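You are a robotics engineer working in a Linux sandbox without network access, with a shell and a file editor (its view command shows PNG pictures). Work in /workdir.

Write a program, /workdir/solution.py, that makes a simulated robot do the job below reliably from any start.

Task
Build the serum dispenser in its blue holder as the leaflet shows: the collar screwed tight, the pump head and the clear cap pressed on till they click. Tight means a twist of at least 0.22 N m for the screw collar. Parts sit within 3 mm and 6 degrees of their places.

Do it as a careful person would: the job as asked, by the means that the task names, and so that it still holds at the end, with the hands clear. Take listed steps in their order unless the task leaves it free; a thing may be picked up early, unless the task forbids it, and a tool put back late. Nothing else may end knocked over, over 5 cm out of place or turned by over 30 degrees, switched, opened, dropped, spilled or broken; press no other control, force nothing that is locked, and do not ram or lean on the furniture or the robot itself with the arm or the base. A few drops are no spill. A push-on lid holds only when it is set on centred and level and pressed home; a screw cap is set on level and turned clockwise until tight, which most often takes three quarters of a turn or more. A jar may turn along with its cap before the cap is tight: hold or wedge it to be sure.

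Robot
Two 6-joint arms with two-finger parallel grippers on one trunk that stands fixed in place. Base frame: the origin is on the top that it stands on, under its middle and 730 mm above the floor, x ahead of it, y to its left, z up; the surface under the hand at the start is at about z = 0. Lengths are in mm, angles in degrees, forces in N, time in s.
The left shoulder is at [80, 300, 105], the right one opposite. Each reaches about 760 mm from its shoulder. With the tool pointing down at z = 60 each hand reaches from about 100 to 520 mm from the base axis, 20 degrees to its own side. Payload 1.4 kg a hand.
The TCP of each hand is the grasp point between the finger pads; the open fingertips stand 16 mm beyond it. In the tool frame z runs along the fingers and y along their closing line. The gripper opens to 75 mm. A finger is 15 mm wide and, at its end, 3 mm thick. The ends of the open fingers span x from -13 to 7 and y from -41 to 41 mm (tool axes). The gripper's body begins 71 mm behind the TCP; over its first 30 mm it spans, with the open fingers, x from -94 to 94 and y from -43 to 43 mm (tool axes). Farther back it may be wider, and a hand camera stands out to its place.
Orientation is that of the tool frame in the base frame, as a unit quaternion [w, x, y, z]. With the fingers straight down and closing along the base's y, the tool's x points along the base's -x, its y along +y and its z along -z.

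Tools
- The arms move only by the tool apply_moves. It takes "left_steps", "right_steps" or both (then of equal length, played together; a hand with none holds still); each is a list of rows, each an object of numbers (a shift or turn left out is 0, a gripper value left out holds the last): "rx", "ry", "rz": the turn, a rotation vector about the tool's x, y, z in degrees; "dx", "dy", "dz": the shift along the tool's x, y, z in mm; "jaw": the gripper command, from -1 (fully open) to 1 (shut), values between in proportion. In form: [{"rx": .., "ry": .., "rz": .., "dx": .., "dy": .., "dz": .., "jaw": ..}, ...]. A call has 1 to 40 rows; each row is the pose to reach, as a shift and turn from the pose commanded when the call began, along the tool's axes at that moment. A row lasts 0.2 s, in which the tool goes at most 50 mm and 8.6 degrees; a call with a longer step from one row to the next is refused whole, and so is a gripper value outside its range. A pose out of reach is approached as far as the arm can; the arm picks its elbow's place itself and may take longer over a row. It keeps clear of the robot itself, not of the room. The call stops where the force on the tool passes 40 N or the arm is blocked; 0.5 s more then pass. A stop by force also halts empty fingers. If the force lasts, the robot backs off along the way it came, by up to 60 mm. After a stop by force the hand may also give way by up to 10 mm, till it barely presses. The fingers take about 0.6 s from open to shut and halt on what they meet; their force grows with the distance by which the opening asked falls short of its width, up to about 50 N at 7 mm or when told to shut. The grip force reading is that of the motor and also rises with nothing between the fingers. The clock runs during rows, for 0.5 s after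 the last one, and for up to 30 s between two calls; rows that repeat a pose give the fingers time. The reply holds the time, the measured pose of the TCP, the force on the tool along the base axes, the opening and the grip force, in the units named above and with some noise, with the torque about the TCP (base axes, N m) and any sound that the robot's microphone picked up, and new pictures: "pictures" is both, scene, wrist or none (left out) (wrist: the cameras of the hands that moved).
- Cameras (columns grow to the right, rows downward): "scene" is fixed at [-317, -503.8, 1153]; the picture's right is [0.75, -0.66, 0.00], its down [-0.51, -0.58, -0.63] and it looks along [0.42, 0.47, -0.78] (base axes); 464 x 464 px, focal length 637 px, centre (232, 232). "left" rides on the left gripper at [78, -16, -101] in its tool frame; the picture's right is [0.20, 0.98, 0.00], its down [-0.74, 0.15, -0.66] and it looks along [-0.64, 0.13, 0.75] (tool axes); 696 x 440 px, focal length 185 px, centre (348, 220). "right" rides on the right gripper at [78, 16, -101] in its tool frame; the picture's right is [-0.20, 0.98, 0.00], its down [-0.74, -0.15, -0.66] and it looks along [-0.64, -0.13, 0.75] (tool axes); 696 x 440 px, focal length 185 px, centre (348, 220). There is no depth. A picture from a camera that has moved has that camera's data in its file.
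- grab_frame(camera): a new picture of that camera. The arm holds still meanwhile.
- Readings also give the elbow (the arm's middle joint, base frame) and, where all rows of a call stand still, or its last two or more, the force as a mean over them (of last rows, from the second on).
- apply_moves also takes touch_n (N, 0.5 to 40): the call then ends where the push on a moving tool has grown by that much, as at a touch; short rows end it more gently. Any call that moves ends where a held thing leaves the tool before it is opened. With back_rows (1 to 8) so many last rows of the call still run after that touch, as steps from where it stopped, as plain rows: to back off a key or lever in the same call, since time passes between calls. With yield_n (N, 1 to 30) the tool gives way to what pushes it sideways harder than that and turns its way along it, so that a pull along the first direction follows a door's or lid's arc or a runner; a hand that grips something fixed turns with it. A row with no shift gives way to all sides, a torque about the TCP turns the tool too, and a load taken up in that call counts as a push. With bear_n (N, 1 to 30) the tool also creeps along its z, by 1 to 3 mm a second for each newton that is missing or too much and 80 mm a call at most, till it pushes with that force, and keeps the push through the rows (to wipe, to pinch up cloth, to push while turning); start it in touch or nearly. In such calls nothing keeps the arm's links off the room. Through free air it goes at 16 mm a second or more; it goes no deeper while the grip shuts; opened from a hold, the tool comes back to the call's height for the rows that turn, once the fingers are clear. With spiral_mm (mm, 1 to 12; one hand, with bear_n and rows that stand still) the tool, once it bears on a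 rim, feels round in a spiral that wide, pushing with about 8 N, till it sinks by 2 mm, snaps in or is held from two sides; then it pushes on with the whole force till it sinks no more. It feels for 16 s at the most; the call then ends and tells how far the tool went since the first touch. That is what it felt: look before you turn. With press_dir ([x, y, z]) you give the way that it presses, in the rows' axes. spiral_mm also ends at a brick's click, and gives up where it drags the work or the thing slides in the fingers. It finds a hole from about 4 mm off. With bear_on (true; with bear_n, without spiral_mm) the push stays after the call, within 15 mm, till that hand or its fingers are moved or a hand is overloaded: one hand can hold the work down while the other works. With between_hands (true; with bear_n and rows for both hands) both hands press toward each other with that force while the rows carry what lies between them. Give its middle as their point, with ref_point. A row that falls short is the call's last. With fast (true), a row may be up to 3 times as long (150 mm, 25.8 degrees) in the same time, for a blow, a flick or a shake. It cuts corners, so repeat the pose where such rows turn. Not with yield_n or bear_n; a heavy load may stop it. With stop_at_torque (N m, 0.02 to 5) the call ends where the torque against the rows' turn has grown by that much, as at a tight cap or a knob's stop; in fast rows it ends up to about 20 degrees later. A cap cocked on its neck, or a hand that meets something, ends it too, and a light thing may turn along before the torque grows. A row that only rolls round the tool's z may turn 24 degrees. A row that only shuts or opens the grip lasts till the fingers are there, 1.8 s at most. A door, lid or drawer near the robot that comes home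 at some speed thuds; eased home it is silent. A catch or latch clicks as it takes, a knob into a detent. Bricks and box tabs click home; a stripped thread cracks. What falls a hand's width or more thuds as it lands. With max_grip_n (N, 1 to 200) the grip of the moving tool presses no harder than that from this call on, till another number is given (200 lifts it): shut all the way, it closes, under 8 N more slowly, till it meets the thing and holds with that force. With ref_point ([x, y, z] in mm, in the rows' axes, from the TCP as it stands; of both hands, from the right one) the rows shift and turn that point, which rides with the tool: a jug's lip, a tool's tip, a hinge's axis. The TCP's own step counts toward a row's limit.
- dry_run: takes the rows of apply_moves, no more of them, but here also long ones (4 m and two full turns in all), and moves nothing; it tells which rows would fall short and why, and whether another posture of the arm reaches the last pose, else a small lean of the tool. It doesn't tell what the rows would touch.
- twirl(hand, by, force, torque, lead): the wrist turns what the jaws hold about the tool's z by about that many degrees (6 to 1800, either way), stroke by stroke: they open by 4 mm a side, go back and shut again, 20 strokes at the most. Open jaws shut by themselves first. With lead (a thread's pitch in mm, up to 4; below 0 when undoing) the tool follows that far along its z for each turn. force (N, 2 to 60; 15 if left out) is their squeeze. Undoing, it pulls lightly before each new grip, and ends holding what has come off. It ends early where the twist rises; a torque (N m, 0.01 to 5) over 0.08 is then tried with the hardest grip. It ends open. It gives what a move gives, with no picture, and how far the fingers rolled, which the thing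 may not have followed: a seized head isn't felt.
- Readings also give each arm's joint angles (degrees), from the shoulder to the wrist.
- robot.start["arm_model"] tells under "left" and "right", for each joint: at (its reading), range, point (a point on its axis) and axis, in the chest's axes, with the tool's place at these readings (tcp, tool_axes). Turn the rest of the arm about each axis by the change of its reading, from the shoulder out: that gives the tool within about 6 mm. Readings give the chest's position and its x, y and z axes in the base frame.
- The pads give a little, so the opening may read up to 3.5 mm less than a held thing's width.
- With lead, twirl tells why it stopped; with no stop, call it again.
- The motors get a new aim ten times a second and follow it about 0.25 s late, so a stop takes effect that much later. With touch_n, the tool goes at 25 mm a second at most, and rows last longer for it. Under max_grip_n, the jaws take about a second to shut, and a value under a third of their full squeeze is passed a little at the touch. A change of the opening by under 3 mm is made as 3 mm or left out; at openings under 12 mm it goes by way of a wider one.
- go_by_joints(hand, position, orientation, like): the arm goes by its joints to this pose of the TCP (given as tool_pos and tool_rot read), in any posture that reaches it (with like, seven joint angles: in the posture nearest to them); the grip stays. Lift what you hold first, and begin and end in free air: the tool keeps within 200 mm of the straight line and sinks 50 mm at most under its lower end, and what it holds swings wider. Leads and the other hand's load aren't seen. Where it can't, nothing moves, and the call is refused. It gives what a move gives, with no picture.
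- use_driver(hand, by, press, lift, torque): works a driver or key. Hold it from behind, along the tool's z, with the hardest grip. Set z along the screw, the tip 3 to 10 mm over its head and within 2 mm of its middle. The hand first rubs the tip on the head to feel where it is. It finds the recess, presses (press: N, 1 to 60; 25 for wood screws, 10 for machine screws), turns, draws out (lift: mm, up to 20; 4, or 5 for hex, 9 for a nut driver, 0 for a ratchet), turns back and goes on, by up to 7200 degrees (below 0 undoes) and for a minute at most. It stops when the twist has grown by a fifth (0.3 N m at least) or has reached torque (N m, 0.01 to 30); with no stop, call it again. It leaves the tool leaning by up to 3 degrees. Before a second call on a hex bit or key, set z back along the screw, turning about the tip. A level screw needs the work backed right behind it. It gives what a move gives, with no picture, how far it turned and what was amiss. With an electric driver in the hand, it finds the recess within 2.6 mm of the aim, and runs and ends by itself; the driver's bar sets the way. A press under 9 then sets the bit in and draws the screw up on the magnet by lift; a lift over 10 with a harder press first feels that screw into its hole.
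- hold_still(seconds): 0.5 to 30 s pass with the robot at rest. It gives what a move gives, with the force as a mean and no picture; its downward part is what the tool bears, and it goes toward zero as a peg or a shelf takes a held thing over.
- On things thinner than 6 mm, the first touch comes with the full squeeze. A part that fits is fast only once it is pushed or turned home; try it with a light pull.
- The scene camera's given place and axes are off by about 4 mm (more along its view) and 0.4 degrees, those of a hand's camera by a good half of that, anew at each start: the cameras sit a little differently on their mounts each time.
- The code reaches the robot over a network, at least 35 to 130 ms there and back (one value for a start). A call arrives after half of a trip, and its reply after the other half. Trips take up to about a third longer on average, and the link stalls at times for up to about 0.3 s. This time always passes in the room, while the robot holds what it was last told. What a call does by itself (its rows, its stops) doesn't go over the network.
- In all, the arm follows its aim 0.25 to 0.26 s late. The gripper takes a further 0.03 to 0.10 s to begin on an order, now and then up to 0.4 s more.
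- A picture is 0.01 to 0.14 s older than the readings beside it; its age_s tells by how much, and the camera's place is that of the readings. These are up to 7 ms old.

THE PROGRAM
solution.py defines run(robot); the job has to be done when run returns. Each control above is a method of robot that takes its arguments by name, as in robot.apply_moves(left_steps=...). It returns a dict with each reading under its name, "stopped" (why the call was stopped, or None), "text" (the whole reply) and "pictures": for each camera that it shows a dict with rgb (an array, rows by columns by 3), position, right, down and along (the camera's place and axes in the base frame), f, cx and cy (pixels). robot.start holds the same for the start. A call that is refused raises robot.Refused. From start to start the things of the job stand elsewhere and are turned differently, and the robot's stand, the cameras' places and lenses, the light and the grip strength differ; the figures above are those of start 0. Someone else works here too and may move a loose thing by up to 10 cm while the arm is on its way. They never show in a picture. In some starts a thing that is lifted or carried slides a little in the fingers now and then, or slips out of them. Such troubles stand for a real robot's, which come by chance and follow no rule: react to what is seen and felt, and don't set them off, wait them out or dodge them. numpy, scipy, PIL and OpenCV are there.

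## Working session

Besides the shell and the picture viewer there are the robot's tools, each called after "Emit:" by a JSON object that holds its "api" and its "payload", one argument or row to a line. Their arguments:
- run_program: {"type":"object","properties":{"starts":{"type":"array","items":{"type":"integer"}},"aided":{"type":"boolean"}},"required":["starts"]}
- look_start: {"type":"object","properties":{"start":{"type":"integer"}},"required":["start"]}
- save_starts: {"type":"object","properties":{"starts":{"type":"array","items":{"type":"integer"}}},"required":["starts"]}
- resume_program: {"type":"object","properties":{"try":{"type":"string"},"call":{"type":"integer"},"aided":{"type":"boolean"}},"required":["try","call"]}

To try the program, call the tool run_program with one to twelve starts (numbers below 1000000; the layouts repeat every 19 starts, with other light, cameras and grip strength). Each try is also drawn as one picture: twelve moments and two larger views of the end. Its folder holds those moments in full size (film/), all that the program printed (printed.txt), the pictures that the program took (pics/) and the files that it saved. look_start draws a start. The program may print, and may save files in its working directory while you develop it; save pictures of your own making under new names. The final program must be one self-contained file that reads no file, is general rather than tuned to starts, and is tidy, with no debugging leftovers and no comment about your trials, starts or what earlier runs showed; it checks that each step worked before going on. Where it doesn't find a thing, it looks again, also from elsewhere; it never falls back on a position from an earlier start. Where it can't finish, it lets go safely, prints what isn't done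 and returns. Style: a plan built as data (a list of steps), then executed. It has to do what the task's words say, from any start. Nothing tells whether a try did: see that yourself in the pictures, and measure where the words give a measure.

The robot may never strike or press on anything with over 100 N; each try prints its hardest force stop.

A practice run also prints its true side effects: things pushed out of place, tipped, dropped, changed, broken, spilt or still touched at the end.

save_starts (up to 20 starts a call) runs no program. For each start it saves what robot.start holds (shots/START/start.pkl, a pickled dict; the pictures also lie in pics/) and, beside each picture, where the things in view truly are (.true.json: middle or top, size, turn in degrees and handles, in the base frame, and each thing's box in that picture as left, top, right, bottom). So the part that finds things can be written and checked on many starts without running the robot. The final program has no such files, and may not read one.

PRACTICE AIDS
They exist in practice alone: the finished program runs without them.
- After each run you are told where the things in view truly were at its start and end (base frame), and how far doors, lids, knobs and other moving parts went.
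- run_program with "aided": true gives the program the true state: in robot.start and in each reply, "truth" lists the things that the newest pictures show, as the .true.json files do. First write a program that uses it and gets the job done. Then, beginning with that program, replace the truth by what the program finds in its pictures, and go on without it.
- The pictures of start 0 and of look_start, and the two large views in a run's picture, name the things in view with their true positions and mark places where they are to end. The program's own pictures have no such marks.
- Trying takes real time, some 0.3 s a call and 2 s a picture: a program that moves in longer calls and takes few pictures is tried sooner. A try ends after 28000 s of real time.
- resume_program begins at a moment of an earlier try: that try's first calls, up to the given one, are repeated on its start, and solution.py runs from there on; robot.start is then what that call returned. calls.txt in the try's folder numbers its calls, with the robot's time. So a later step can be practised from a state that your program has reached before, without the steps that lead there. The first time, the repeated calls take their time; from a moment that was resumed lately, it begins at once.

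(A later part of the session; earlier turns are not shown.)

```bash
cd /workdir; cat src/a_core.py src/b_shapes.py
```

```text
"""Builds the serum dispenser in its blue holder, part by part as the leaflet shows.

The arms' readings are off by degrees, so each arm first calibrates itself on the
holder and the parts. Every part is then found, gripped, measured in the fingers,
lined up over the stack by the hand camera, put in, and checked where it sits.
Lengths are in mm, angles in degrees, forces in N. Poses are 4 x 4 matrices.
"""
from contextlib import suppress
from dataclasses import dataclass
from functools import cache, cached_property
from itertools import combinations

import cv2
import numpy as np
from scipy.spatial import cKDTree
from scipy.spatial.transform import Rotation

UP = np.array([0.0, 0.0, 1.0])
inv = np.linalg.inv


class Failed(Exception):
    """A step, or one attempt at it, did not work."""


class Slipped(Failed):
    """The held part has left the fingers."""


# ------------------------------------------------------------------ poses

def frame(axes, at):
    axes, at = np.asarray(axes, float), np.asarray(at, float)
    pose = np.zeros(np.broadcast_shapes(axes.shape[:-2], at.shape[:-1]) + (4, 4))
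    pose[..., :3, :3], pose[..., :3, 3], pose[..., 3, 3] = axes, at, 1
    return pose


def turn(vector):
    vector = np.asarray(vector, float)
    matrices = Rotation.from_rotvec(vector.reshape(-1, 3), degrees=True).as_matrix()
    return matrices.reshape(vector.shape + (3,))


def turn_of(axes):
    vectors = Rotation.from_matrix(axes.reshape(-1, 3, 3)).as_rotvec(degrees=True)
    return vectors.reshape(axes.shape[:-1])


def twist(vector):
    """The pose made of a rotation vector and a shift."""
    vector = np.asarray(vector, float)
    return frame(turn(vector[..., :3]), vector[..., 3:])


def twist_of(pose):
    return np.concatenate([turn_of(pose[..., :3, :3]), pose[..., :3, 3]], -1)


def shift(x=0.0, y=0.0, z=0.0):
    return frame(np.eye(3), np.stack(np.broadcast_arrays(x, y, z), -1))


def upright(at, yaw=0.0):
    return frame(turn(np.multiply.outer(yaw, UP)), at)


def hand_pose(at, yaw, pitch):
    """Fingers down, camera looking toward yaw, fingers leaning that way by pitch."""
    lean = frame(turn(np.multiply.outer(180.0 - np.asarray(pitch), [0, 1, 0])), np.zeros(3))
    return upright(at, yaw) @ lean


def carry(pose, points):
    return points @ np.swapaxes(pose[..., :3, :3], -1, -2) + pose[..., None, :3, 3]


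def unit(vectors):
    return vectors / np.maximum(np.linalg.norm(vectors, axis=-1, keepdims=True), 1e-9)


def bearing(vector):
    return np.degrees(np.arctan2(vector[..., 1], vector[..., 0]))


def wrap(angle, period=360.0):
    return (angle + period / 2) % period - period / 2


def tilt_of(pose):
    return float(np.degrees(np.arccos(np.clip(pose[2, 2], -1, 1))))


def grid(*axes):
    return np.stack(np.meshgrid(*axes, indexing="ij"), -1).reshape(-1, len(axes))


# ------------------------------------------------------------------ arms

JAW_SPAN = 75.0
ROWS_PER_CALL = 40
STIFFNESS = np.array([80.0, 80, 80, 10, 10, 10])    # N m a radian
SOFTNESS = 0.65                                     # N for each mm that the hand is held off its aim
SHAKE = np.array([3, -2.5, 2, -1.6, 1.2, -0.8, 0.4, 0, 0])
LINK_MASSES = np.array([1.3, 1.0, 0.8, 0.9])
CARRIED_BY_JOINT = np.array([1, 2, 3, 5])[None] >= np.arange(6)[:, None]

# How an arm may differ from its readings: usual value and spread of each kind of error.
OFFSETS, BASE, MOUNT, SAG, PLAY = slice(0, 6), slice(6, 12), slice(12, 18), slice(18, 24), 24
USUAL_ERRORS = np.r_[np.zeros(18), 0, 0.03, 0.1, 0.17, 0.5, 0, 0.13]
ERROR_SPREAD = np.r_[[2.0] * 6, 0.8, 0.8, 0.01, 8, 8, 3, [0.25] * 3, [2.5] * 3,
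                     0.01, 0.02, 0.04, 0.08, 0.3, 0.01, 0.04]


def leverage(tool, pivots, axes):
    """The joints' torques (N m) for each newton with which the fingertips push down."""
    tips = tool[..., None, :3, 3] + 10 * tool[..., None, :3, 2]
    return np.cross(axes, tips - pivots) @ -UP / 1000


class Arm:
    """One arm: its kinematics, its calibration and its moves to true poses."""

    def __init__(self, robot, side):
        self.robot, self.side = robot, side
        start = robot.start
        model = start["arm_model"][side]
        chest = frame(np.transpose(start["chest axes"]), start["chest position"])
        self.joints = [i for i, axis in enumerate(model["axis"]) if any(axis)]
        self.zero = np.array(model["at"])[self.joints]
        self.limits = np.array(model["range"])[self.joints]
        self.pivots = carry(chest, np.array(model["point"])[self.joints])
        self.axes = unit(np.array(model["axis"])[self.joints] @ chest[:3, :3].T)
        self.tool_at_zero = chest @ frame(turn(turn_of(np.transpose(model["tool_axes"]))), model["tcp"])
        self.foot = self.pivots[0] * [1, 1, 0]
        self.outward = np.sign(self.foot[1])
        self.held, self.held_width = None, 0.0      # the shape in the fingers
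        self.grip, self.middle = np.eye(4), 0.0     # its pose in the tool frame; the y at which the fingers meet
        self.errors = USUAL_ERRORS.copy()
        self.q, self.slack, self.push, self.opening, self.clicks = self.zero, 0.0, 0.0, JAW_SPAN, 0
        self.take(start)
        self.order, self.aim = self.q, self.pose
        self.lens = inv(self.read) @ lens_pose(start["pictures"][side])

    def chain(self, q):
        """The tool's pose and the joints' pivots and axes at joint angles q."""
        link = frame(np.eye(3), np.zeros(q.shape[:-1] + (3,)))
        pivots, axes = [], []
        for j, (pivot, axis) in enumerate(zip(self.pivots, self.axes)):
            pivots.append(link[..., :3, :3] @ pivot + link[..., :3, 3])
            axes.append(link[..., :3, :3] @ axis)
            spin = turn((q[..., j, None] - self.zero[j]) * axis)
            link = link @ frame(spin, pivot - spin @ pivot)
        return link @ self.tool_at_zero, np.stack(pivots, -2), np.stack(axes, -2)

    def true_chain(self, q, slack=0.0, errors=None, push=0.0):
        """As chain, with joint offsets, sag, gear play and the base's error put in."""
        errors = self.errors if errors is None else errors
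        tool, pivots, axes = self.chain(q)
        middles = np.stack([pivots[..., 1:3, :].mean(-2), pivots[..., 2:4, :].mean(-2),
                            pivots[..., 4, :], tool[..., :3, 3] - 90 * tool[..., :3, 2]], -2)
        levers = np.cross(middles[..., None, :, :] - pivots[..., None, :], -UP * 9.81e-3)
        torques = ((levers * axes[..., None, :]).sum(-1) * LINK_MASSES * CARRIED_BY_JOINT).sum(-1)
        bent = q + errors[..., OFFSETS] + errors[..., SAG] * (torques - push * leverage(tool, pivots, axes))
        bent[..., 0] -= errors[..., PLAY] * slack
        tool, pivots, axes = self.chain(bent)
        return shift(*self.foot) @ twist(errors[..., BASE]) @ shift(*-self.foot) @ tool, pivots, axes

    def solve(self, poses, seed=None, chain=None):
        """Joint angles for the poses, and how far inside the joints' limits they lie."""
        chain = chain or self.true_chain
        if seed is None:
            seed = np.broadcast_to([0.0, 15, 95, 55, 90, 0], poses.shape[:-2] + (6,)).copy()
            swing = bearing(poses[..., :3, 3] - self.foot) - bearing(self.tool_at_zero[:3, 3] - self.foot)
            seed[..., 0] = self.zero[0] + swing * self.axes[0, 2]
        q = np.array(seed, float)
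        for _ in range(30):
            tool, pivots, axes = chain(q)
            spin = np.radians(turn_of(poses[..., :3, :3] @ np.swapaxes(tool[..., :3, :3], -1, -2)))
            miss = np.concatenate([poses[..., :3, 3] - tool[..., :3, 3], 200 * spin], -1)
            if np.abs(miss).max() < 0.02:
                break
            rates = np.concatenate([np.cross(axes, tool[..., None, :3, 3] - pivots), 200 * axes], -1)
            normal = rates @ np.swapaxes(rates, -1, -2) + 30 * np.eye(6)
            step = np.degrees(np.linalg.solve(normal, rates @ miss[..., None]))[..., 0]
            q = q + step / np.maximum(1, np.abs(step).max(-1, keepdims=True) / 20)
        room = np.minimum(q - self.limits[:, 0], self.limits[:, 1] - q)
        room[..., 2] = np.minimum(room[..., 2], q[..., 2] - 20)
        return q, np.where(np.abs(miss).max(-1) < 0.5, room.min(-1), -90.0)

    def take(self, reply):
        """Takes in the readings of a reply."""
        self.reply = reply
        w, x, y, z = reply[self.side + "_tool_rot"]
        self.read = frame(Rotation.from_quat([x, y, z, w]).as_matrix(), reply[self.side + "_tool_pos"])
        q = self.solve(self.read, np.array(reply[self.side + "_joint angles"])[self.joints], self.chain)[0]
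        self.slack = float(np.clip(self.slack + (q[0] - self.q[0]) / USUAL_ERRORS[PLAY], -1, 1))
        self.q = q
        self.width = reply[self.side + "_gripper_width"]
        self.clicks += any(sound in str(reply.get("heard")) for sound in ("snap", "click"))
        return reply

    @property
    def pose(self):
        return self.true_chain(self.q, self.slack, push=self.push)[0]

    @property
    def mount(self):
        return self.lens @ twist(self.errors[MOUNT])

    def play(self, orders, **options):
        """Commands rows of joint angles."""
        jaw = float(np.clip(1 - 2 * self.opening / JAW_SPAN, -1, 1))
        steps = twist_of(inv(self.chain(self.order)[0]) @ self.chain(np.asarray(orders))[0])
        rows = [dict(zip(("rx", "ry", "rz", "dx", "dy", "dz"), map(float, row)), jaw=jaw) for row in steps]
        self.take(self.robot.apply_moves(**{self.side + "_steps": rows}, **options))
        self.order = orders[-1]
        stopped = self.reply["stopped"]
        if stopped:
            self.order, self.push = self.q, 0.0
            self.aim = self.pose
        if self.held and ("left the tool" in str(stopped) or self.width < self.held_width - 2.5):
            lost, self.held = self.held, None
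            raise Slipped(f"the {lost.name} has slipped out of the fingers")
        return stopped

    def path(self, goal, speed, start=None):
        """Eased poses to the goal, swinging round the arm's foot and keeping the hand's lean."""
        start = self.pose if start is None else start
        ends = []
        for pose in (start, goal):
            reach = pose[:3, 3] - self.foot
            yaw = bearing(pose[:3, 1]) - 90
            lean = turn(-yaw * UP) @ pose[:3, :3]
            ends.append((np.array([np.hypot(*reach[:2]), bearing(reach), reach[2],
                                   wrap(yaw - bearing(reach))]), lean))
        (first, lean), (last, last_lean) = ends
        change, bend = last - first, turn_of(lean.T @ last_lean)
        length = np.linalg.norm([change[0], np.radians(change[1]) * max(first[0], last[0]), change[2]])
        angle = max(abs(change[1] + change[3]), abs(change[3])) + np.linalg.norm(bend)
        count = int(np.ceil(1.5 * max(length / speed, angle / 7.0, 0.1)))
        share = np.arange(1, count + 1) / count
        share = (share ** 2 * (3 - 2 * share))[:, None]
        radius, swing, height, yaw = (first + share * change).T
        at = self.foot + np.c_[radius * np.cos(np.radians(swing)), radius * np.sin(np.radians(swing)), height]
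        return upright(at, swing + yaw) @ frame(lean @ turn(share * bend), np.zeros(3))

    def move(self, goal, speed=35.0):
        """Moves through free air to a true pose; speed is in mm a row."""
        if np.abs(self.order - self.q).max() > 1.5:
            self.order = self.q
        orders = self.solve(self.path(goal, speed))[0]
        orders = np.r_[orders, orders[-1:]]
        self.aim, self.push = goal, 0.0
        for first in range(0, len(orders), ROWS_PER_CALL):
            if self.play(orders[first:first + ROWS_PER_CALL]):
                raise Failed(f"the {self.side} arm was stopped on its way: {self.reply['stopped']}")

    def lean(self, goal, push=0.0, rows=1):
        """Commands a pose nearby, and so far beyond it that the soft joints push down with that force there."""
        q = self.solve(goal, self.q, lambda q: self.true_chain(q, self.slack, push=push))[0]
        change = q + np.degrees(push * leverage(*self.chain(q)) / STIFFNESS) - self.order
        self.aim, self.push = goal, push
        rows = max(rows, int(np.abs(change).sum() / 3) + 1)
        return self.play(self.order + change * np.linspace(0, 1, rows + 1)[1:, None])

    def relax(self):
        """Takes all push and twist off what the hand touches."""
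        self.lean(self.pose, rows=3)

    def nudge(self, change):
        """Shifts the aim a little, with a fading shake that frees the joints from their friction."""
        self.aim = shift(*change) @ self.aim
        slant = turn((bearing(self.aim[:3, 3] - self.foot) + 45) * UP)[:, 0]
        self.play(self.solve(shift(*np.outer(slant, SHAKE)) @ self.aim, np.tile(self.q, (len(SHAKE), 1)))[0])

    def settle(self, goal, within=0.8):
        """Nudges the arm until it rests at the goal."""
        for gain in (0, 1, 0.8, 0.6):
            miss = goal[:3, 3] - self.pose[:3, 3]
            if np.linalg.norm(miss) < within:
                break
            self.nudge(gain * miss)

    def feed(self, depth, limit, step=5.0):
        """Goes straight down, pushing the harder the more it is held up, till that depth, that push or a click."""
        line, top, clicks, push = self.aim, self.pose[2, 3], self.clicks, self.push
        for _ in range(60):
            sunk = top - self.pose[2, 3]
            if sunk > depth - 0.7 or push >= limit or self.clicks > clicks:
                break
            wanted = min(sunk + step, depth + 1.5)
            if self.lean(shift(z=top - wanted - line[2, 3]) @ line, push, 2):
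                break
            push = max(push + SOFTNESS * (self.pose[2, 3] - self.aim[2, 3] - 1), 0)

    def feel_round(self, force, width):
        """Bears down and feels in a spiral for the way in."""
        down = -UP @ self.pose[:3, :3]
        self.play([self.order] * 5, bear_n=force, spiral_mm=width, press_dir=[float(x) for x in down])
        self.order, self.aim = self.q, self.pose

    def set_jaw(self, opening, force=200, rows=4):
        self.opening = opening
        self.play([self.order] * rows, max_grip_n=force)


def lens_pose(picture):
    axes = np.c_[picture["right"], picture["down"], picture["along"]]
    return frame(turn(turn_of(axes)), picture["position"])


# ------------------------------------------------------------------ shapes

@dataclass(frozen=True)
class Section:
    """A level cut through a thing: a rectangle with rounded corners."""
    x: float
    y: float
    corner: float
    at: tuple = (0.0, 0.0)

    def distance(self, points):
        x, y = (np.abs(points[..., i] - self.at[i]) - half + self.corner for i, half in enumerate((self.x, self.y)))
        outside = np.sqrt(np.maximum(x, 0) ** 2 + np.maximum(y, 0) ** 2)
        return outside + np.minimum(np.maximum(x, y), 0) - self.corner

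    @cache
    def border(self):
        angles = np.radians(np.arange(0.5, 361))
        outward = np.c_[np.cos(angles), np.sin(angles)]
        return self.at + self.corner * outward + np.sign(outward) * [self.x - self.corner, self.y - self.corner]

    @cache
    def rim(self, z):
        """Evenly spaced points round the section at height z, with their tangents."""
        border = self.border()
        run = np.r_[0, np.cumsum(np.linalg.norm(np.diff(border, axis=0), axis=1))]
        count = int(np.clip(run[-1] / 2.5, 12, 48))
        marks = (np.arange(count)[:, None] + [0.5, 0.45, 0.55]) * run[-1] / count
        x, y = (np.interp(marks, run, side) for side in border.T)
        points = np.stack([x, y, np.full_like(x, z)], -1)
        return points[:, 0], unit(points[:, 2] - points[:, 1])

    def flanks(self, bottom, top, eye):
        """Points on the two upright lines that bound the section as the eye sees it."""
        border = self.border()
        aside = wrap(bearing(border - eye[:2]) - bearing(-eye))
        count = int(np.clip((top - bottom) / 3, 1, 14))
        heights = bottom + (np.arange(count) + 0.5) * (top - bottom) / count
        points = np.array([[*border[i], z] for i in (aside.argmin(), aside.argmax()) for z in heights])
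        return points, np.broadcast_to(UP, points.shape)


def disc(radius, at=(0.0, 0.0)):
    return Section(radius, radius, radius, at)


def square(half, corner=0.0):
    return Section(half, half, corner)


@dataclass(frozen=True)
class Shape:
    """A thing that stands on its origin."""
    name: str
    solids: tuple           # (section, bottom, top), from the foot up
    rims: tuple             # (section, height) of the edges that show
    patches: tuple          # (radius, height) of the rings where its tone shows
    tone: tuple             # the ranges of its brightness, red, blue and roughness against the table's
    bore: tuple = None      # (section, bottom) of the opening in its top
    symmetry: float = 0.0   # the turn after which it looks the same, 0 if it is round
    tilts: tuple = (90.0,)  # at which it can lie on its side

    @property
    def height(self):
        return self.solids[-1][2]

    @property
    def radius(self):
        return max(np.linalg.norm(section.border(), axis=1).max() for section, _, _ in self.solids)

    @cached_property
    def corners(self):
        return np.concatenate([section.rim(z)[0] for section, *ends in self.solids for z in ends])

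    def resting(self, tilt):
        """Its pose on the table with its middle over the origin and its top leaning toward x by that much."""
        pose = twist([0, tilt, 0, 0, 0, 0]) @ shift(z=-self.height / 2)
        return shift(z=-carry(pose, self.corners)[:, 2].min()) @ pose

    def distance(self, points, hollow=False):
        z = points[..., 2]
        gap = np.min([np.maximum(section.distance(points), np.maximum(bottom - z, z - top))
                      for section, bottom, top in self.solids], axis=0)
        if hollow and self.bore:
            gap = np.maximum(gap, np.minimum(-self.bore[0].distance(points), z - self.bore[1]))
        return gap

    def outline(self, eye):
        curves = [section.rim(z) for section, z in self.rims]
        curves += [section.flanks(bottom, top, eye) for section, bottom, top in self.solids if top - bottom > 4]
        return tuple(np.concatenate(part) for part in zip(*curves))


ANY = (-9.0, 9.0)
PLATE, SOCKET, BODY = Section(40.1, 48.1, 4.0), square(29, 2.5), square(19.8, 3.8)
HOLDER = Shape("holder",
               solids=((PLATE, 0, 5.4), (SOCKET, 5.4, 37.5)),
               rims=((PLATE, 0.5), (PLATE, 5.4), (SOCKET, 37.5), (square(23), 38),
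                     *((disc(4, (x, y)), 6.8) for x in (-31.1, 31.1) for y in (-39.1, 39.1))),
               patches=((27, 37.5), (33, 30), (38, 5)), tone=(ANY, (-0.65, -0.12), (0.25, 0.7), ANY),
               bore=(square(23), 6), symmetry=180)
CASE = Shape("case",
             solids=((BODY, 0, 71.8), (disc(18.1), 71.8, 82)),
             rims=((BODY, 0.2), (BODY, 71.8), (disc(17.7), 81.8), (disc(16.1), 82)),
             patches=((20, 12), (20, 30), (20, 66)), tone=(ANY, (0.12, 0.5), (0.2, 0.7), ANY),
             bore=(disc(16.1), 3), symmetry=90)
CARTRIDGE = Shape("cartridge",
                  solids=((disc(14.95), 0, 88),),
                  rims=((disc(14.95), 0.9), (disc(15), 72), (disc(15), 88), (disc(8.05), 87.2)),
                  patches=((15, 15), (15, 38), (15, 60)), tone=(ANY, (0.2, 0.42), (0, 0.15), ANY),
                  bore=(disc(9), 70))
INSERT = Shape("pump insert",
               solids=((disc(7.7), 0, 14), (disc(14.5), 14, 15.5), (disc(9), 15.5, 25.3), (disc(2.85), 25.3, 45.5)),
               rims=((disc(7.7), 0.7), (disc(14.5), 14), (disc(14.6), 15.5), (disc(8.9), 25.3),
                     (disc(2.85), 26.3), (disc(2.85), 45)),
               patches=((11.5, 15.5), (6, 25)), tone=((0.08, 0.8), (-0.03, 0.05), (-0.08, 0), ANY),
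               tilts=(64.0, 111.0))
COLLAR = Shape("collar",
               solids=((disc(20.7), 0, 24), (disc(17.5), 24, 30.7)),
               rims=((disc(20.7), 0.8), (disc(20.6), 24), (disc(17.5), 30.7), (disc(9.25), 30.7)),
               patches=((20.7, 6), (20.7, 16), (14, 31)), tone=(ANY, (0.1, 0.3), (-0.8, -0.25), ANY),
               bore=(disc(9.25), 0))
SPRING = Shape("spring",
               solids=((disc(5.8), 0, 12),),
               rims=((disc(5.9), 0), (disc(6), 12), (disc(3.2), 12)),
               patches=((5, 12), (6, 8), (0, 12)), tone=(ANY, (-0.05, 0.06), (-0.1, 0.03), (0.07, 0.8)),
               bore=(disc(3.2), 0))
HEAD = Shape("pump head",
             solids=((disc(10.8), 0, 23.3), (disc(9.5), 23.3, 25)),
             rims=((disc(10.8), 0.3), (disc(10.9), 23.3), (disc(2.65), 25.2)),
             patches=((11, 7), (11, 17), (7, 25)), tone=((-2.5, -0.5), (-0.07, 0.08), (-0.07, 0.07), ANY))
CAP = Shape("cap",
            solids=((disc(19.9), 0, 42),),
            rims=((disc(20.2), -0.1), (disc(20.2), 2.4), (disc(19.1), 42)),
            patches=((20, 12), (20, 22), (20, 32)), tone=((-0.5, 0.05), (0.025, 0.11), (0.02, 0.11), ANY))


@dataclass(eq=False)
class Thing:
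    shape: Shape
    pose: np.ndarray

    @property
    def at(self):
        return self.pose[:3, 3]

    @property
    def middle(self):
        return self.at + self.pose[:3, 2] * self.shape.height / 2

    @property
    def spot(self):
        return self.middle * [1, 1, 0]

    @property
    def lies(self):
        return tilt_of(self.pose) > 30

    @property
    def symmetry(self):
        return 360.0 if self.lies else self.shape.symmetry

    def distance(self, points, hollow=False):
        return self.shape.distance((points - self.at) @ self.pose[:3, :3], hollow)

    def moved(self, motion):
        return Thing(self.shape, motion @ self.pose)
```

```bash
cd /workdir; cat src/c_vision.py src/d_calib.py src/e_bench.py
```

```text
# ------------------------------------------------------------------ pictures

# The hand in its tool frame. A finger is given from its inner face outward: (x, thickness, z).
FINGER = np.array([(x, y, z) for z, far, near, thick in ((16.5, -2, 7, 3), (8, -10, 8, 4), (0, -18, 8, 8),
                                                       (-20, -38, 8, 12), (-40, -65, 8, 25), (-60, -90, 8, 33))
                   for x in (far, near) for y in (0, thick)], float)
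PALM = grid([-100, 10], [-52, 52], [-58, -105])
SIGHT_STEPS = np.geomspace(0.8, 160, 56)
EDGE_NOISE = 0.3


class View:
    """One picture of a hand camera, and where it was taken."""

    def __init__(self, arm, picture):
        self.arm, self.slack, self.push, self.width = arm, arm.slack, arm.push, arm.width
        self.q = arm.solve(lens_pose(picture) @ inv(arm.lens), arm.q, arm.chain)[0]
        self.rgb, self.focal = picture["rgb"], picture["f"]
        self.centre = np.array([picture["cx"], picture["cy"]])
        self.locate()

    def locate(self):
        self.tool = self.arm.true_chain(self.q, self.slack, push=self.push)[0]
        self.camera = self.tool @ self.arm.mount
        self.__dict__.pop("hidden", None)

    @property
    def eye(self):
        return self.camera[:3, 3]

    def pixels(self, points):
        local = (points - self.eye) @ self.camera[:3, :3]
        return self.centre + self.focal * local[..., :2] / np.maximum(local[..., 2:], 1.0)

    def rays(self, pixels):
        slopes = (pixels - self.centre) / self.focal
        return unit(np.concatenate([slopes, np.ones_like(slopes[..., :1])], -1) @ self.camera[:3, :3].T)

    @cached_property
    def hidden(self):
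        """1 where the hand itself fills the picture, and along its margin."""
        mask = np.zeros(self.rgb.shape[:2], np.uint8)
        for corners in [PALM] + [(FINGER + [0, self.width / 2, 0]) * [1, side, 1] for side in (-1, 1)]:
            hull = cv2.convexHull(self.pixels(carry(self.tool, corners)).astype(np.int32))
            cv2.fillConvexPoly(mask, hull, 1)
        mask[[0, -1]] = mask[:, [0, -1]] = 1
        return cv2.dilate(mask, np.ones((5, 5), np.uint8))

    def shows(self, points):
        return sample(self.hidden, self.pixels(points), cv2.INTER_NEAREST) == 0

    @cached_property
    def tones(self):
        """Brightness, red, blue and roughness of each pixel, against those of the table."""
        logs = np.log(cv2.GaussianBlur(self.rgb, (0, 0), 0.7).astype(np.float32) + 12)
        light, hue = logs.mean(2), logs[..., ::2] - logs[..., 1:2]
        ground = grid(np.arange(0, 450, 10.0), self.eye[1] + np.arange(-400, 400, 10.0), [0.0])
        greys = sample(hue, self.pixels(ground[self.shows(ground)]))
        greys = np.r_[greys[np.linalg.norm(greys, axis=1) < 0.2], np.zeros((10, 2))]
        around = np.log(cv2.medianBlur(self.rgb.mean(2).astype(np.uint8), 61).astype(np.float32) + 12)
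        rough = np.sqrt(cv2.GaussianBlur((light - cv2.GaussianBlur(light, (0, 0), 2)) ** 2, (0, 0), 1.2))
        return np.dstack([light - around, hue - np.median(greys, axis=0), rough]).astype(np.float16)

    def likeness(self, tone):
        """From 0 to 1 for each pixel: how well it has that tone."""
        low, high = np.float32(tone).T
        off = np.square(np.square(np.square((2 * self.tones - low - high) / (high - low))))
        return np.exp2(-off @ np.ones(4, np.float32))

    def grain(self, blur):
        """The direction of the edges as a doubled angle, fading out where there are none."""
        image = cv2.GaussianBlur(self.rgb.astype(np.float32), (0, 0), 0.6)
        dx, dy = (cv2.Sobel(image, -1, *order, scale=1 / 8) for order in ((1, 0), (0, 1)))
        parts = np.stack([dx * dx - dy * dy, 2 * dx * dy, dx * dx + dy * dy], -1).sum(2)
        parts = parts[..., :2] / (parts[..., 2:] + 25)
        return cv2.GaussianBlur(parts, (0, 0), blur)

    def edges(self, pixels, normals, reach):
        """How far along each normal the likeliest edge lies, and how clear it is."""
        steps = np.arange(-reach - 1, reach + 1.01, 0.25)
        along = normals[:, None, ::-1] * [1, -1]
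        line = pixels[:, None] + steps[:, None] * normals[:, None]
        image = self.rgb.astype(np.float32)
        strip = np.mean([sample(image, line + k * along, cv2.INTER_CUBIC) for k in (-1, 0, 1)], axis=0)
        rise = np.linalg.norm(strip[:, 6:] - strip[:, :-6], axis=2)
        before, here, after, steps = rise[:, :-2], rise[:, 1:-1], rise[:, 2:], steps[4:-4]
        peaks = here * ((here > before) & (here >= after))
        best = np.arange(len(peaks)), (np.sqrt(peaks) * np.exp(-(steps / reach) ** 2)).argmax(1)
        bend = np.minimum(before - 2 * here + after, -1e-6)[best]
        offsets = steps[best[1]] + 0.25 * np.clip((before - after)[best] / (2 * bend), -1, 1)
        return offsets, np.clip((peaks[best] - 5) / 20, 0, 1)

    def trace(self, thing, others=()):
        """The points of a thing's outline that can be seen from here, and their normals in the picture."""
        points, tangents = thing.shape.outline((self.eye - thing.at) @ thing.pose[:3, :3])
        points, tangents = carry(thing.pose, points), tangents @ thing.pose[:3, :3].T
        seen = self.shows(points)
        sight = points[:, None] + unit(self.eye - points)[:, None] * SIGHT_STEPS[:, None]
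        seen &= thing.distance(sight, hollow=True).min(1) > -0.2
        for other in others:
            if other is not thing and np.linalg.norm(other.middle - sight, axis=-1).min() < other.shape.height + 40:
                seen &= other.distance(sight[:, 4:], hollow=True).min(1) > 0.2
        points, tangents = points[seen], tangents[seen]
        return points, unit(self.pixels(points + 0.2 * tangents) - self.pixels(points))[:, ::-1] * [1, -1]


def sample(image, pixels, method=cv2.INTER_LINEAR):
    flat = np.clip(pixels - 0.5, -9, 9999).reshape(-1, 2).astype(np.float32)
    rows = np.resize(flat, (len(flat) // 1024 + 1, 1024, 2))
    values = cv2.remap(image, rows, None, method, borderMode=cv2.BORDER_REPLICATE)
    return values.reshape((-1,) + image.shape[2:])[:len(flat)].reshape(pixels.shape[:-1] + image.shape[2:])


def agreement(view, grain, outlines, normals):
    """For each outline, how well the picture's edges run along it, summed over its points."""
    doubled = np.c_[normals[:, 0] ** 2 - normals[:, 1] ** 2, 2 * normals[:, 0] * normals[:, 1]]
    return np.tensordot(sample(grain, view.pixels(outlines)), doubled)


@dataclass
class Fit:
    motion: np.ndarray      # carries the things from where they were thought to be to where they are seen
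    evidence: np.ndarray    # rows of (weights, miss): what the edges alone say of a further twist of the pivot
    match: float            # the share of the outline that lies on an edge
    count: int              # the number of outline points in sight


def fit(views, things, pivot, spread, others=(), reaches=(3, 2, 1.5, 1.2, 1.2)):
    """Moves things as one body till their outlines lie on the pictures' edges.

    The body may turn about and shift along the pivot's axes by about spread.
    """
    spread, change = np.maximum(spread, 1e-4), np.zeros(6)
    for reach in reaches:
        at = pivot @ twist(change)
        body = [thing.moved(at @ inv(pivot)) for thing in things]
        rows, hits = [np.zeros((7, 7))], [np.zeros(0)]
        for view in views:
            for thing in body:
                points, normals = view.trace(thing, body + [other for other in others if other not in things])
                if not len(points):
                    continue
                pixels = view.pixels(points)
                offsets, clear = view.edges(pixels, normals, reach)
                rates = np.stack([((view.pixels(points + 0.1 * axis) - pixels) * normals).sum(1) / 0.1
                                  for axis in at[:3, :3].T], -1)
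                turns = np.radians(np.cross(carry(inv(at), points), rates))
                trust = clear / (1 + (3 * offsets / reach) ** 2) * min(1, 25 / len(points))
                rows.append(np.c_[turns, rates, offsets] * np.sqrt(trust)[:, None] / EDGE_NOISE)
                hits.append(np.minimum(2 * clear, 1) * np.exp(-(offsets / 0.7) ** 4))
        evidence = np.linalg.qr(np.concatenate(rows), mode="r")[:6]
        step = np.linalg.lstsq(np.r_[evidence[:, :6], np.diag(1 / spread)], np.r_[evidence[:, 6], -change / spread])[0]
        change = change + step
    evidence[:, 6] -= evidence[:, :6] @ step
    hits = np.concatenate(hits)
    return Fit(pivot @ twist(change) @ inv(pivot), evidence, hits.sum() / max(len(hits), 1), len(hits))


def fit_on_table(views, thing, others, spread):
    """Slides a thing over the table onto the pictures' edges; gives it as moved, and the fit."""
    seen = fit(views, [thing], shift(*thing.spot), [0, 0, 4 if thing.symmetry else 0, spread, spread, 0], others)
    return thing.moved(seen.motion), seen


def search(views, thing, span, step, others=(), yaws=(0.0,), blur=1.2):
    """The level shift within span, and the turn, at which a thing's outline agrees best with the pictures."""
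    marks = np.arange(-span, span + step / 2, step)
    shifts = grid(marks, marks, [0.0])
    grains = [view.grain(blur) for view in views]
    best = (-1.0, thing)
    for yaw in yaws:
        turned = thing.moved(upright(thing.spot, yaw) @ shift(*-thing.spot))
        total, count = np.zeros(len(shifts)), 10
        for view, grain in zip(views, grains):
            points, normals = view.trace(turned, [other for other in others if other is not thing])
            total += agreement(view, grain, points + shifts[:, None], normals)
            count += len(points)
        if total.max() / count > best[0]:
            best = (total.max() / count, turned.moved(shift(*shifts[total.argmax()])))
    return best


def clarity(views, thing, others):
    """How well a thing's outline agrees with the pictures' edges where it is, up to 1."""
    return search(views, thing, 0, 1, others, blur=0.5)[0]


def tone_scores(views, shape, poses):
    """For each pose of a shape, how much the pictures show its tone there and not beside it."""
    inside = [(r * np.cos(a), r * np.sin(a), z) for r, z in shape.patches for a in (-0.8, 0, 0.8)]
    wide, height = 4 + 1.2 * shape.radius, shape.height
    beside = [(0, side * wide, height * share) for side in (-1, 1) for share in (0.25, 0.75)]
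    from_top, from_foot = (inside + beside + [(side, 0, 0), (-side, 0, height)] for side in (wide, -wide))
    middles = poses[..., :3, 3] + height / 2 * poses[..., :3, 2]
    total, weight = np.zeros(poses.shape[:-2]), np.full(poses.shape[:-2], 0.3)
    for view in views:
        seen = view.shows(middles)
        away = np.einsum("ni,nij->nj", view.eye - middles[seen], poses[seen][:, :3, :3])
        marks = np.where(away[:, 2, None, None] > 0, from_top, from_foot)
        points = carry(poses[seen] @ upright(np.zeros(3), bearing(away)), marks)
        likeness, shown = sample(view.likeness(shape.tone), view.pixels(points)), view.shows(points)
        trust = shown.mean(1) ** 2 * np.minimum(1, (240 / np.linalg.norm(away, axis=1)) ** 2)
        total[seen] += trust * (likeness[:, :len(inside)].mean(1) - likeness[:, len(inside):].mean(1))
        weight[seen] += trust
    return total / weight


def best_spots(scores, spots, apart, count):
    """The spots at the highest peaks of the scores."""
    scores = scores.copy()
    for _ in range(count):
        best = scores.argmax()
        if scores[best] < 0.1:
            break
        yield spots[best]
        scores[np.linalg.norm(spots - spots[best], axis=1) < apart] = 0


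def closest(views, thing, count):
    shown = [view for view in views if view.shows(thing.middle) and np.linalg.norm(view.eye - thing.at) < 480]
    return sorted(shown, key=lambda view: np.linalg.norm(view.eye - thing.at))[:count]


def candidates(views, shape, tilt, spots, others):
    """Things of that shape that may rest at that tilt on the spots, each with its score."""
    model = Thing(shape, shape.resting(tilt))
    yaws = np.arange(0, 360 if model.lies else 1, 30.0)
    tones = np.max([tone_scores(views, shape, upright(spots, yaw) @ model.pose) for yaw in yaws], axis=0)
    span = max(6, shape.height / 3 * model.lies)
    for spot in best_spots(tones, spots, shape.radius + span, 3 if model.lies else 4):
        thing = model.moved(shift(*spot))
        near = closest(views, thing, 6)
        thing = search(near, thing, span, 1.5, others, np.arange(0, model.symmetry or 1, 7.5))[1]
        thing = fit_on_table(near, thing, others, 3)[0]
        yield max(tone_scores(near, shape, thing.pose[None])[0], 0) * clarity(near, thing, others), thing


def find(views, shape, tilts, spots, others, least):
    """The likeliest thing of that shape, if it scores that much; one that lies has to show more clearly."""
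    found = [(score * (0.7 if tilt else 1), thing) for tilt in tilts
             for score, thing in candidates(views, shape, tilt, spots, others)]
    return max([(least, None), *found], key=lambda entry: entry[0])[1]


def point_cloud(views):
    """Points on whatever has a pattern, each met by rays from several pictures."""
    sift, marks, points = cv2.SIFT_create(1000, 3, 0.015), [], [np.zeros((0, 3))]
    for view in views:
        keys, looks = sift.detectAndCompute(cv2.cvtColor(view.rgb, cv2.COLOR_RGB2GRAY), 1 - view.hidden)
        if len(keys) > 10:
            rays = view.rays(np.array([key.pt for key in keys]) + 0.25).astype(np.float32)
            marks.append((view.eye.astype(np.float32), rays, np.sqrt(looks / looks.sum(1, keepdims=True))))
    for (eye, rays, looks), (eye2, rays2, looks2) in combinations(marks, 2):
        base = eye2 - eye
        alike = looks @ looks2.T * (np.abs(unit(np.cross(rays, base)) @ rays2.T) < 0.005)
        best, first = alike.argmax(1), alike.max(1)
        alike[np.arange(len(best)), best] = 0
        normal = np.cross(rays, rays2[best])
        depths = [(np.cross(base, ray) * normal).sum(1) / ((normal ** 2).sum(1) + 1e-9) for ray in (rays2[best], rays)]
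        good = (first > 0.87) & (1 - first < 0.6 * (1 - alike.max(1))) & (np.linalg.norm(normal, axis=1) > 0.12)
        good &= (np.min(depths, 0) > 140) & (np.max(depths, 0) < 650)
        met = (eye + rays * depths[0][:, None])[good]
        points.append(np.delete(met, cKDTree(met).query_pairs(8, output_type="ndarray")[:, 1], axis=0))
    points = np.concatenate(points)
    return points[cKDTree(points).query_ball_point(points, 4, return_length=True) >= 3]


def leaning_board(points):
    """Points all over the largest leaning face in the cloud, blank parts included."""
    points = points[(points[:, 2] > 25) & (points[:, 2] < 300)]
    normals = turn(np.outer(np.arange(-60, 61, 1.5), UP))[:, None] @ turn(np.outer(np.arange(10, 40, 1.5), [0, 1, 0]))
    normals = normals[..., 0].reshape(-1, 3)
    counts = np.array([np.histogram(points @ normal, np.arange(-200, 900, 6))[0] for normal in normals])
    if counts.max() < 20:
        return np.zeros((0, 3))
    which, layer = np.unravel_index(counts.argmax(), counts.shape)
    normal, depth = normals[which], -197 + 6 * layer
    across = unit(np.cross(UP, normal))
    upward = np.cross(normal, across)
    ends = np.percentile(points[np.abs(points @ normal - depth) < 5] @ across, [1, 99])
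    face = grid(np.arange(ends[0] - 50, ends[1] + 50, 8), np.arange(-600, 900, 8)) @ [across, upward]
    face += (depth - 4) * normal
    return face[(face[:, 2] > 0) & (face[:, 2] < 280)]


# ------------------------------------------------------------------ calibration

VIEW_SCATTER = np.array([0.1, 0.1, 0.1, 0.3, 0.3, 0.3])


@dataclass
class Sighting:
    """A thing that stands on the table, as one picture shows it."""
    view: View
    thing: Thing
    seen: np.ndarray        # its pose in the camera's frame
    evidence: np.ndarray


def sight(view, thing, guess=None, others=(), reaches=(2, 1.5, 1.2, 1.2)):
    """A sighting of the thing near its known pose, or near the guess, if its outline is there."""
    guess = guess or thing
    spread = [2, 2, 2 if guess.shape.symmetry else 0, 4, 4, 4]
    found = fit([view], [guess], guess.pose, spread, [other for other in others if other is not thing], reaches)
    if found.count < 25 or found.match < 0.45:
        return None
    scatter = found.evidence[:, :6] * VIEW_SCATTER
    evidence = np.linalg.solve(np.linalg.cholesky(np.eye(6) + scatter @ scatter.T), found.evidence)
    return Sighting(view, thing, inv(view.camera) @ found.motion @ guess.pose, evidence)


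def adjust(sightings, rounds=4, tolerance=3.0):
    """Finds the arms' errors and the things' places that explain all sightings best."""
    arms = list(dict.fromkeys(s.view.arm for s in sightings))
    things = list(dict.fromkeys(s.thing for s in sightings))
    size, split = len(ERROR_SPREAD), len(ERROR_SPREAD) * len(arms)
    state = np.concatenate([(arm.errors - USUAL_ERRORS) / ERROR_SPREAD for arm in arms] + [np.zeros(3 * len(things))])
    pull = np.r_[np.ones(split), np.ravel([(0.01, 0.01, 0.01 if t.shape.symmetry else 100) for t in things])]
    evidence = np.array([s.evidence for s in sightings])
    unseen = inv([s.seen for s in sightings])

    def unpack(states):
        errors = USUAL_ERRORS + ERROR_SPREAD * states[:, :split].reshape(len(states), -1, size)
        moves = states[:, split:].reshape(len(states), -1, 3)
        return errors, np.array([t.pose for t in things]) @ upright(moves * [1, 1, 0], moves[..., 2])

    def misses(states):
        errors, poses = unpack(states)
        cameras = np.zeros((len(states), len(sightings), 4, 4))
        for i, arm in enumerate(arms):
            own = [k for k, s in enumerate(sightings) if s.view.arm is arm]
            q, slack = (np.array([getattr(sightings[k].view, key) for k in own]) for key in ("q", "slack"))
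            tools = arm.true_chain(q, slack, errors[:, i, None])[0]
            cameras[:, own] = tools @ arm.lens @ twist(errors[:, i, None, MOUNT])
        gaps = twist_of(unseen @ inv(cameras) @ poses[:, [things.index(s.thing) for s in sightings]])
        return (evidence[..., :6] @ gaps[..., None])[..., 0] - evidence[..., 6]

    for left in range(rounds, 0, -1):
        miss = misses(state + 1e-3 * np.eye(len(state) + 1, len(state), -1))
        trust = 1 / np.sqrt(1 + (miss[0] ** 2).sum(1, keepdims=True) / (tolerance * 1.5 ** (left - 1)) ** 2)
        rates = ((miss[1:] - miss[0]) * trust).reshape(len(state), -1).T / 1e-3
        state -= np.linalg.lstsq(np.r_[rates, np.diag(pull)], np.r_[(miss[0] * trust).ravel(), pull * state])[0]
    errors, poses = unpack(state[None])
    for arm, found in zip(arms, errors[0]):
        arm.errors = found
    for thing, found in zip(things, poses[0]):
        thing.pose = found
    return np.linalg.norm(misses(np.r_[state[:split], np.zeros(3 * len(things))][None])[0], axis=1)


# ------------------------------------------------------------------ the bench

SWEEP = (35, 0, -35, -65)       # bearings of the first look round, counted away from the other arm
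# Where to look at a place from: ahead of it, beside it, height, the hand's yaw and its pitch.
VIEWPOINTS = ((-20, -120, 135, -30, 10), (-40, -90, 140, 45, 15), (-90, 0, 135, 0, 35), (0, 0, 130, 0, 10),
              (40, 0, 200, 0, 30), (-40, 90, 140, -45, 15), (-20, 120, 135, 30, 10))
HOLDER_REACH = 540.0
FOUND_SCORE = 0.12
TABLE_TONE = ((-0.25, 0.25), (-0.06, 0.06), (-0.06, 0.06), (-0.06, 0.06))
TRUNK = Shape("trunk", ((disc(55), 0, 65), (disc(28), 65, 600)), (), (), ())
SHOULDER = Shape("shoulder", ((disc(60), 0, 150),), (), (), ())


def spots_round(middle, radius, step):
    marks = np.arange(-radius, radius + 1.0, step)
    spots = grid(marks, marks, [0.0])
    spots = spots[np.linalg.norm(spots, axis=1) <= radius] + middle * [1, 1, 0]
    return spots[spots[:, 0] > 10]


def ring_pose(arm, swing):
    """A pose high up and close to the arm's foot, clear of all that stands on the table."""
    return hand_pose(arm.foot + turn(swing * UP) @ [205, 0, 180], swing, 10)


def viewpoints(arm, middle):
    """The poses within the arm's reach from which to look at a place from several sides."""
    swing = bearing(middle - arm.foot)
    for ahead, beside, height, yaw, pitch in VIEWPOINTS:
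        poses = hand_pose(middle + turn(swing * UP) @ [ahead, beside, height], swing + yaw, pitch + np.arange(0, 25, 8))
        eyes = (poses @ arm.mount)[:, :3, 3]
        good = (arm.solve(poses)[1] > 4) & (np.hypot(*(eyes - arm.foot)[:, :2].T) > 90) & (eyes[:, 2] > 125)
        if good.any():
            yield poses[good.argmax()]


class Bench:
    """What is known of the table: the holder, the stack in it, the loose parts and what else is in the way."""

    def __init__(self, robot):
        self.robot = robot
        self.arms = [Arm(robot, side) for side in ("left", "right")]
        self.views = [View(arm, robot.start["pictures"][arm.side]) for arm in self.arms]
        self.sightings, self.stack, self.loose = [], [], {}
        self.holder, self.clutter, self.clutter_girth = None, None, None
        self.frame = [Thing(TRUNK, np.eye(4))] + [Thing(SHOULDER, shift(*arm.foot)) for arm in self.arms]

    @property
    def things(self):
        return [self.holder, *self.stack, *self.loose.values()]

    @property
    def workers(self):
        return [arm for arm in self.arms if np.linalg.norm(self.holder.at - arm.foot) < HOLDER_REACH]

    def look(self, arm):
        return View(arm, self.robot.grab_frame(camera=arm.side)["pictures"][arm.side])

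    def sweep(self, swings):
        for arm in self.arms:
            arm.move(ring_pose(arm, bearing(arm.pose[:3, 3] - arm.foot)))
        for arm in self.arms:
            for swing in swings:
                arm.move(ring_pose(arm, swing * arm.outward))
                self.views.append(self.look(arm))
            arm.move(ring_pose(arm, 25 * arm.outward))

    def spot_holder(self, view, spots, yaws):
        """The holder as one picture shows it, to a camera that is not yet calibrated."""
        for spot in best_spots(tone_scores([view], HOLDER, upright(spots)), spots, 60, 3):
            score, guess = search([view], Thing(HOLDER, upright(spot)), 18, 3, yaws=yaws, blur=1.8)
            sighting = sight(view, self.holder, guess, reaches=(5, 4, 3, 2, 1.5, 1.2, 1.2))
            if score > 0.3 and sighting:
                return sighting
        return None

    def find_holder(self):
        for swings in (SWEEP, (80, 55, 15, -15, -50, -80)):
            self.sweep(swings)
            seen = [self.spot_holder(view, spots_round(view.eye, 480, 6), np.arange(-90, 90, 6.0))
                    for view in self.views]
            poses = np.array([s.view.camera @ s.seen for s in seen if s]).reshape(-1, 4, 4)
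            votes = (np.linalg.norm(poses[:, None, :3, 3] - poses[:, :3, 3], axis=2) < 60).sum(1)
            if len(poses) and votes.max() >= 2:
                best = poses[votes.argmax()]
                self.holder = Thing(HOLDER, upright(best[:3, 3] * [1, 1, 0], bearing(best[:3, 0])))
                return
        raise Failed("the blue holder was not found")

    def circle_holder(self, arm):
        for pose in viewpoints(arm, self.holder.at):
            arm.move(pose)
            self.views.append(self.look(arm))
        arm.move(ring_pose(arm, 25 * arm.outward))

    def calibrate(self, rounds=3):
        """Adjusts arms and places to the sightings; the stack goes with the holder."""
        before = self.holder.pose
        adjust(self.sightings, rounds)
        for thing in self.stack:
            thing.pose = self.holder.pose @ inv(before) @ thing.pose
        for view in self.views:
            view.locate()

    def sight_all(self, views, things):
        seen = (sight(view, thing, others=self.things) for view in views for thing in things
                if np.linalg.norm(view.eye - thing.at) < 420)
        return [sighting for sighting in seen if sighting]

    def free_spots(self, middle, radius):
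        spots = spots_round(middle, radius, 3)
        return spots[np.min([thing.distance(spots + UP) for thing in self.things], axis=0) > 3]

    def bare_spots(self, thing):
        """A few spots round the holder, best near a thing, where the table is bare and has room for it."""
        spots = spots_round(self.holder.at, 240, 15)
        patches = spots[:, None] + grid([-25, 0, 25], [-25, 0, 25], [0])
        shown = np.array([view.shows(patches) & (np.linalg.norm(view.eye - patches, axis=2) < 450) for view in self.views])
        alike = np.array([sample(view.likeness(TABLE_TONE), view.pixels(patches)) for view in self.views])
        bare = ((alike * shown).sum(0) / (shown.sum(0) + 1)).min(1) > 0.45
        gaps = [other.distance(spots + 5 * UP) for other in self.things + self.frame if other is not thing]
        room = np.min([*gaps, self.clutter.query(spots + 20 * UP)[0]], axis=0) - thing.shape.height / 2
        scores = bare * (np.minimum(room, 60) - 5) / (1 + np.linalg.norm(spots - thing.spot, axis=1) / 200)
        return np.array([*best_spots(scores, spots, 70, 6)]).reshape(-1, 3)

    def survey(self, shapes):
        """Finds the holder, calibrates the arms on it, then finds the parts and maps what else stands there."""
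        self.find_holder()
        for arm in self.workers:
            self.circle_holder(arm)
        self.views = [view for view in self.views if view.arm in self.workers]
        yaws = bearing(self.holder.pose[:3, 0]) + np.arange(-12, 13, 3.0)
        seen = (self.spot_holder(view, spots_round(self.holder.at, 75, 4), yaws) for view in self.views)
        self.sightings = [sighting for sighting in seen if sighting]
        for rounds in (8, 4, 4):
            if len(self.sightings) < 4:
                raise Failed("the holder was not seen well enough to calibrate the arms")
            self.calibrate(rounds)
            self.sightings = self.sight_all(self.views, [self.holder])
        for shape in shapes:
            found = find(self.views, shape, [0], self.free_spots(self.holder.at, 380), self.things, FOUND_SCORE)
            if found:
                self.loose[shape] = found
        for _ in range(2):
            self.sightings = self.sight_all(self.views, self.things)
            self.calibrate()
        self.map_clutter()

    def map_clutter(self):
        """Keeps the leaflet's face, and a column under every other point that belongs to no part."""
        cloud = point_cloud(self.views)
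        cloud = cloud[(cloud[:, 2] > 8) & (np.min([t.distance(cloud) for t in self.things + self.frame], axis=0) > 12)]
        board = leaning_board(cloud)
        rest = cloud[(cKDTree(board).query(cloud)[0] > 20) & (cloud[:, 2] < 170)]
        rest = rest[cKDTree(rest).query_ball_point(rest, 35, return_length=True) >= 6]
        columns = np.concatenate([rest * [1, 1, share] for share in (0.2, 0.4, 0.6, 0.8, 1)])
        self.clutter = cKDTree(np.r_[board, columns, [[0, 0, -999]]])
        self.clutter_girth = np.r_[np.zeros(len(board)), np.tile(2 + 0.3 * rest[:, 2], 5), 0]
```

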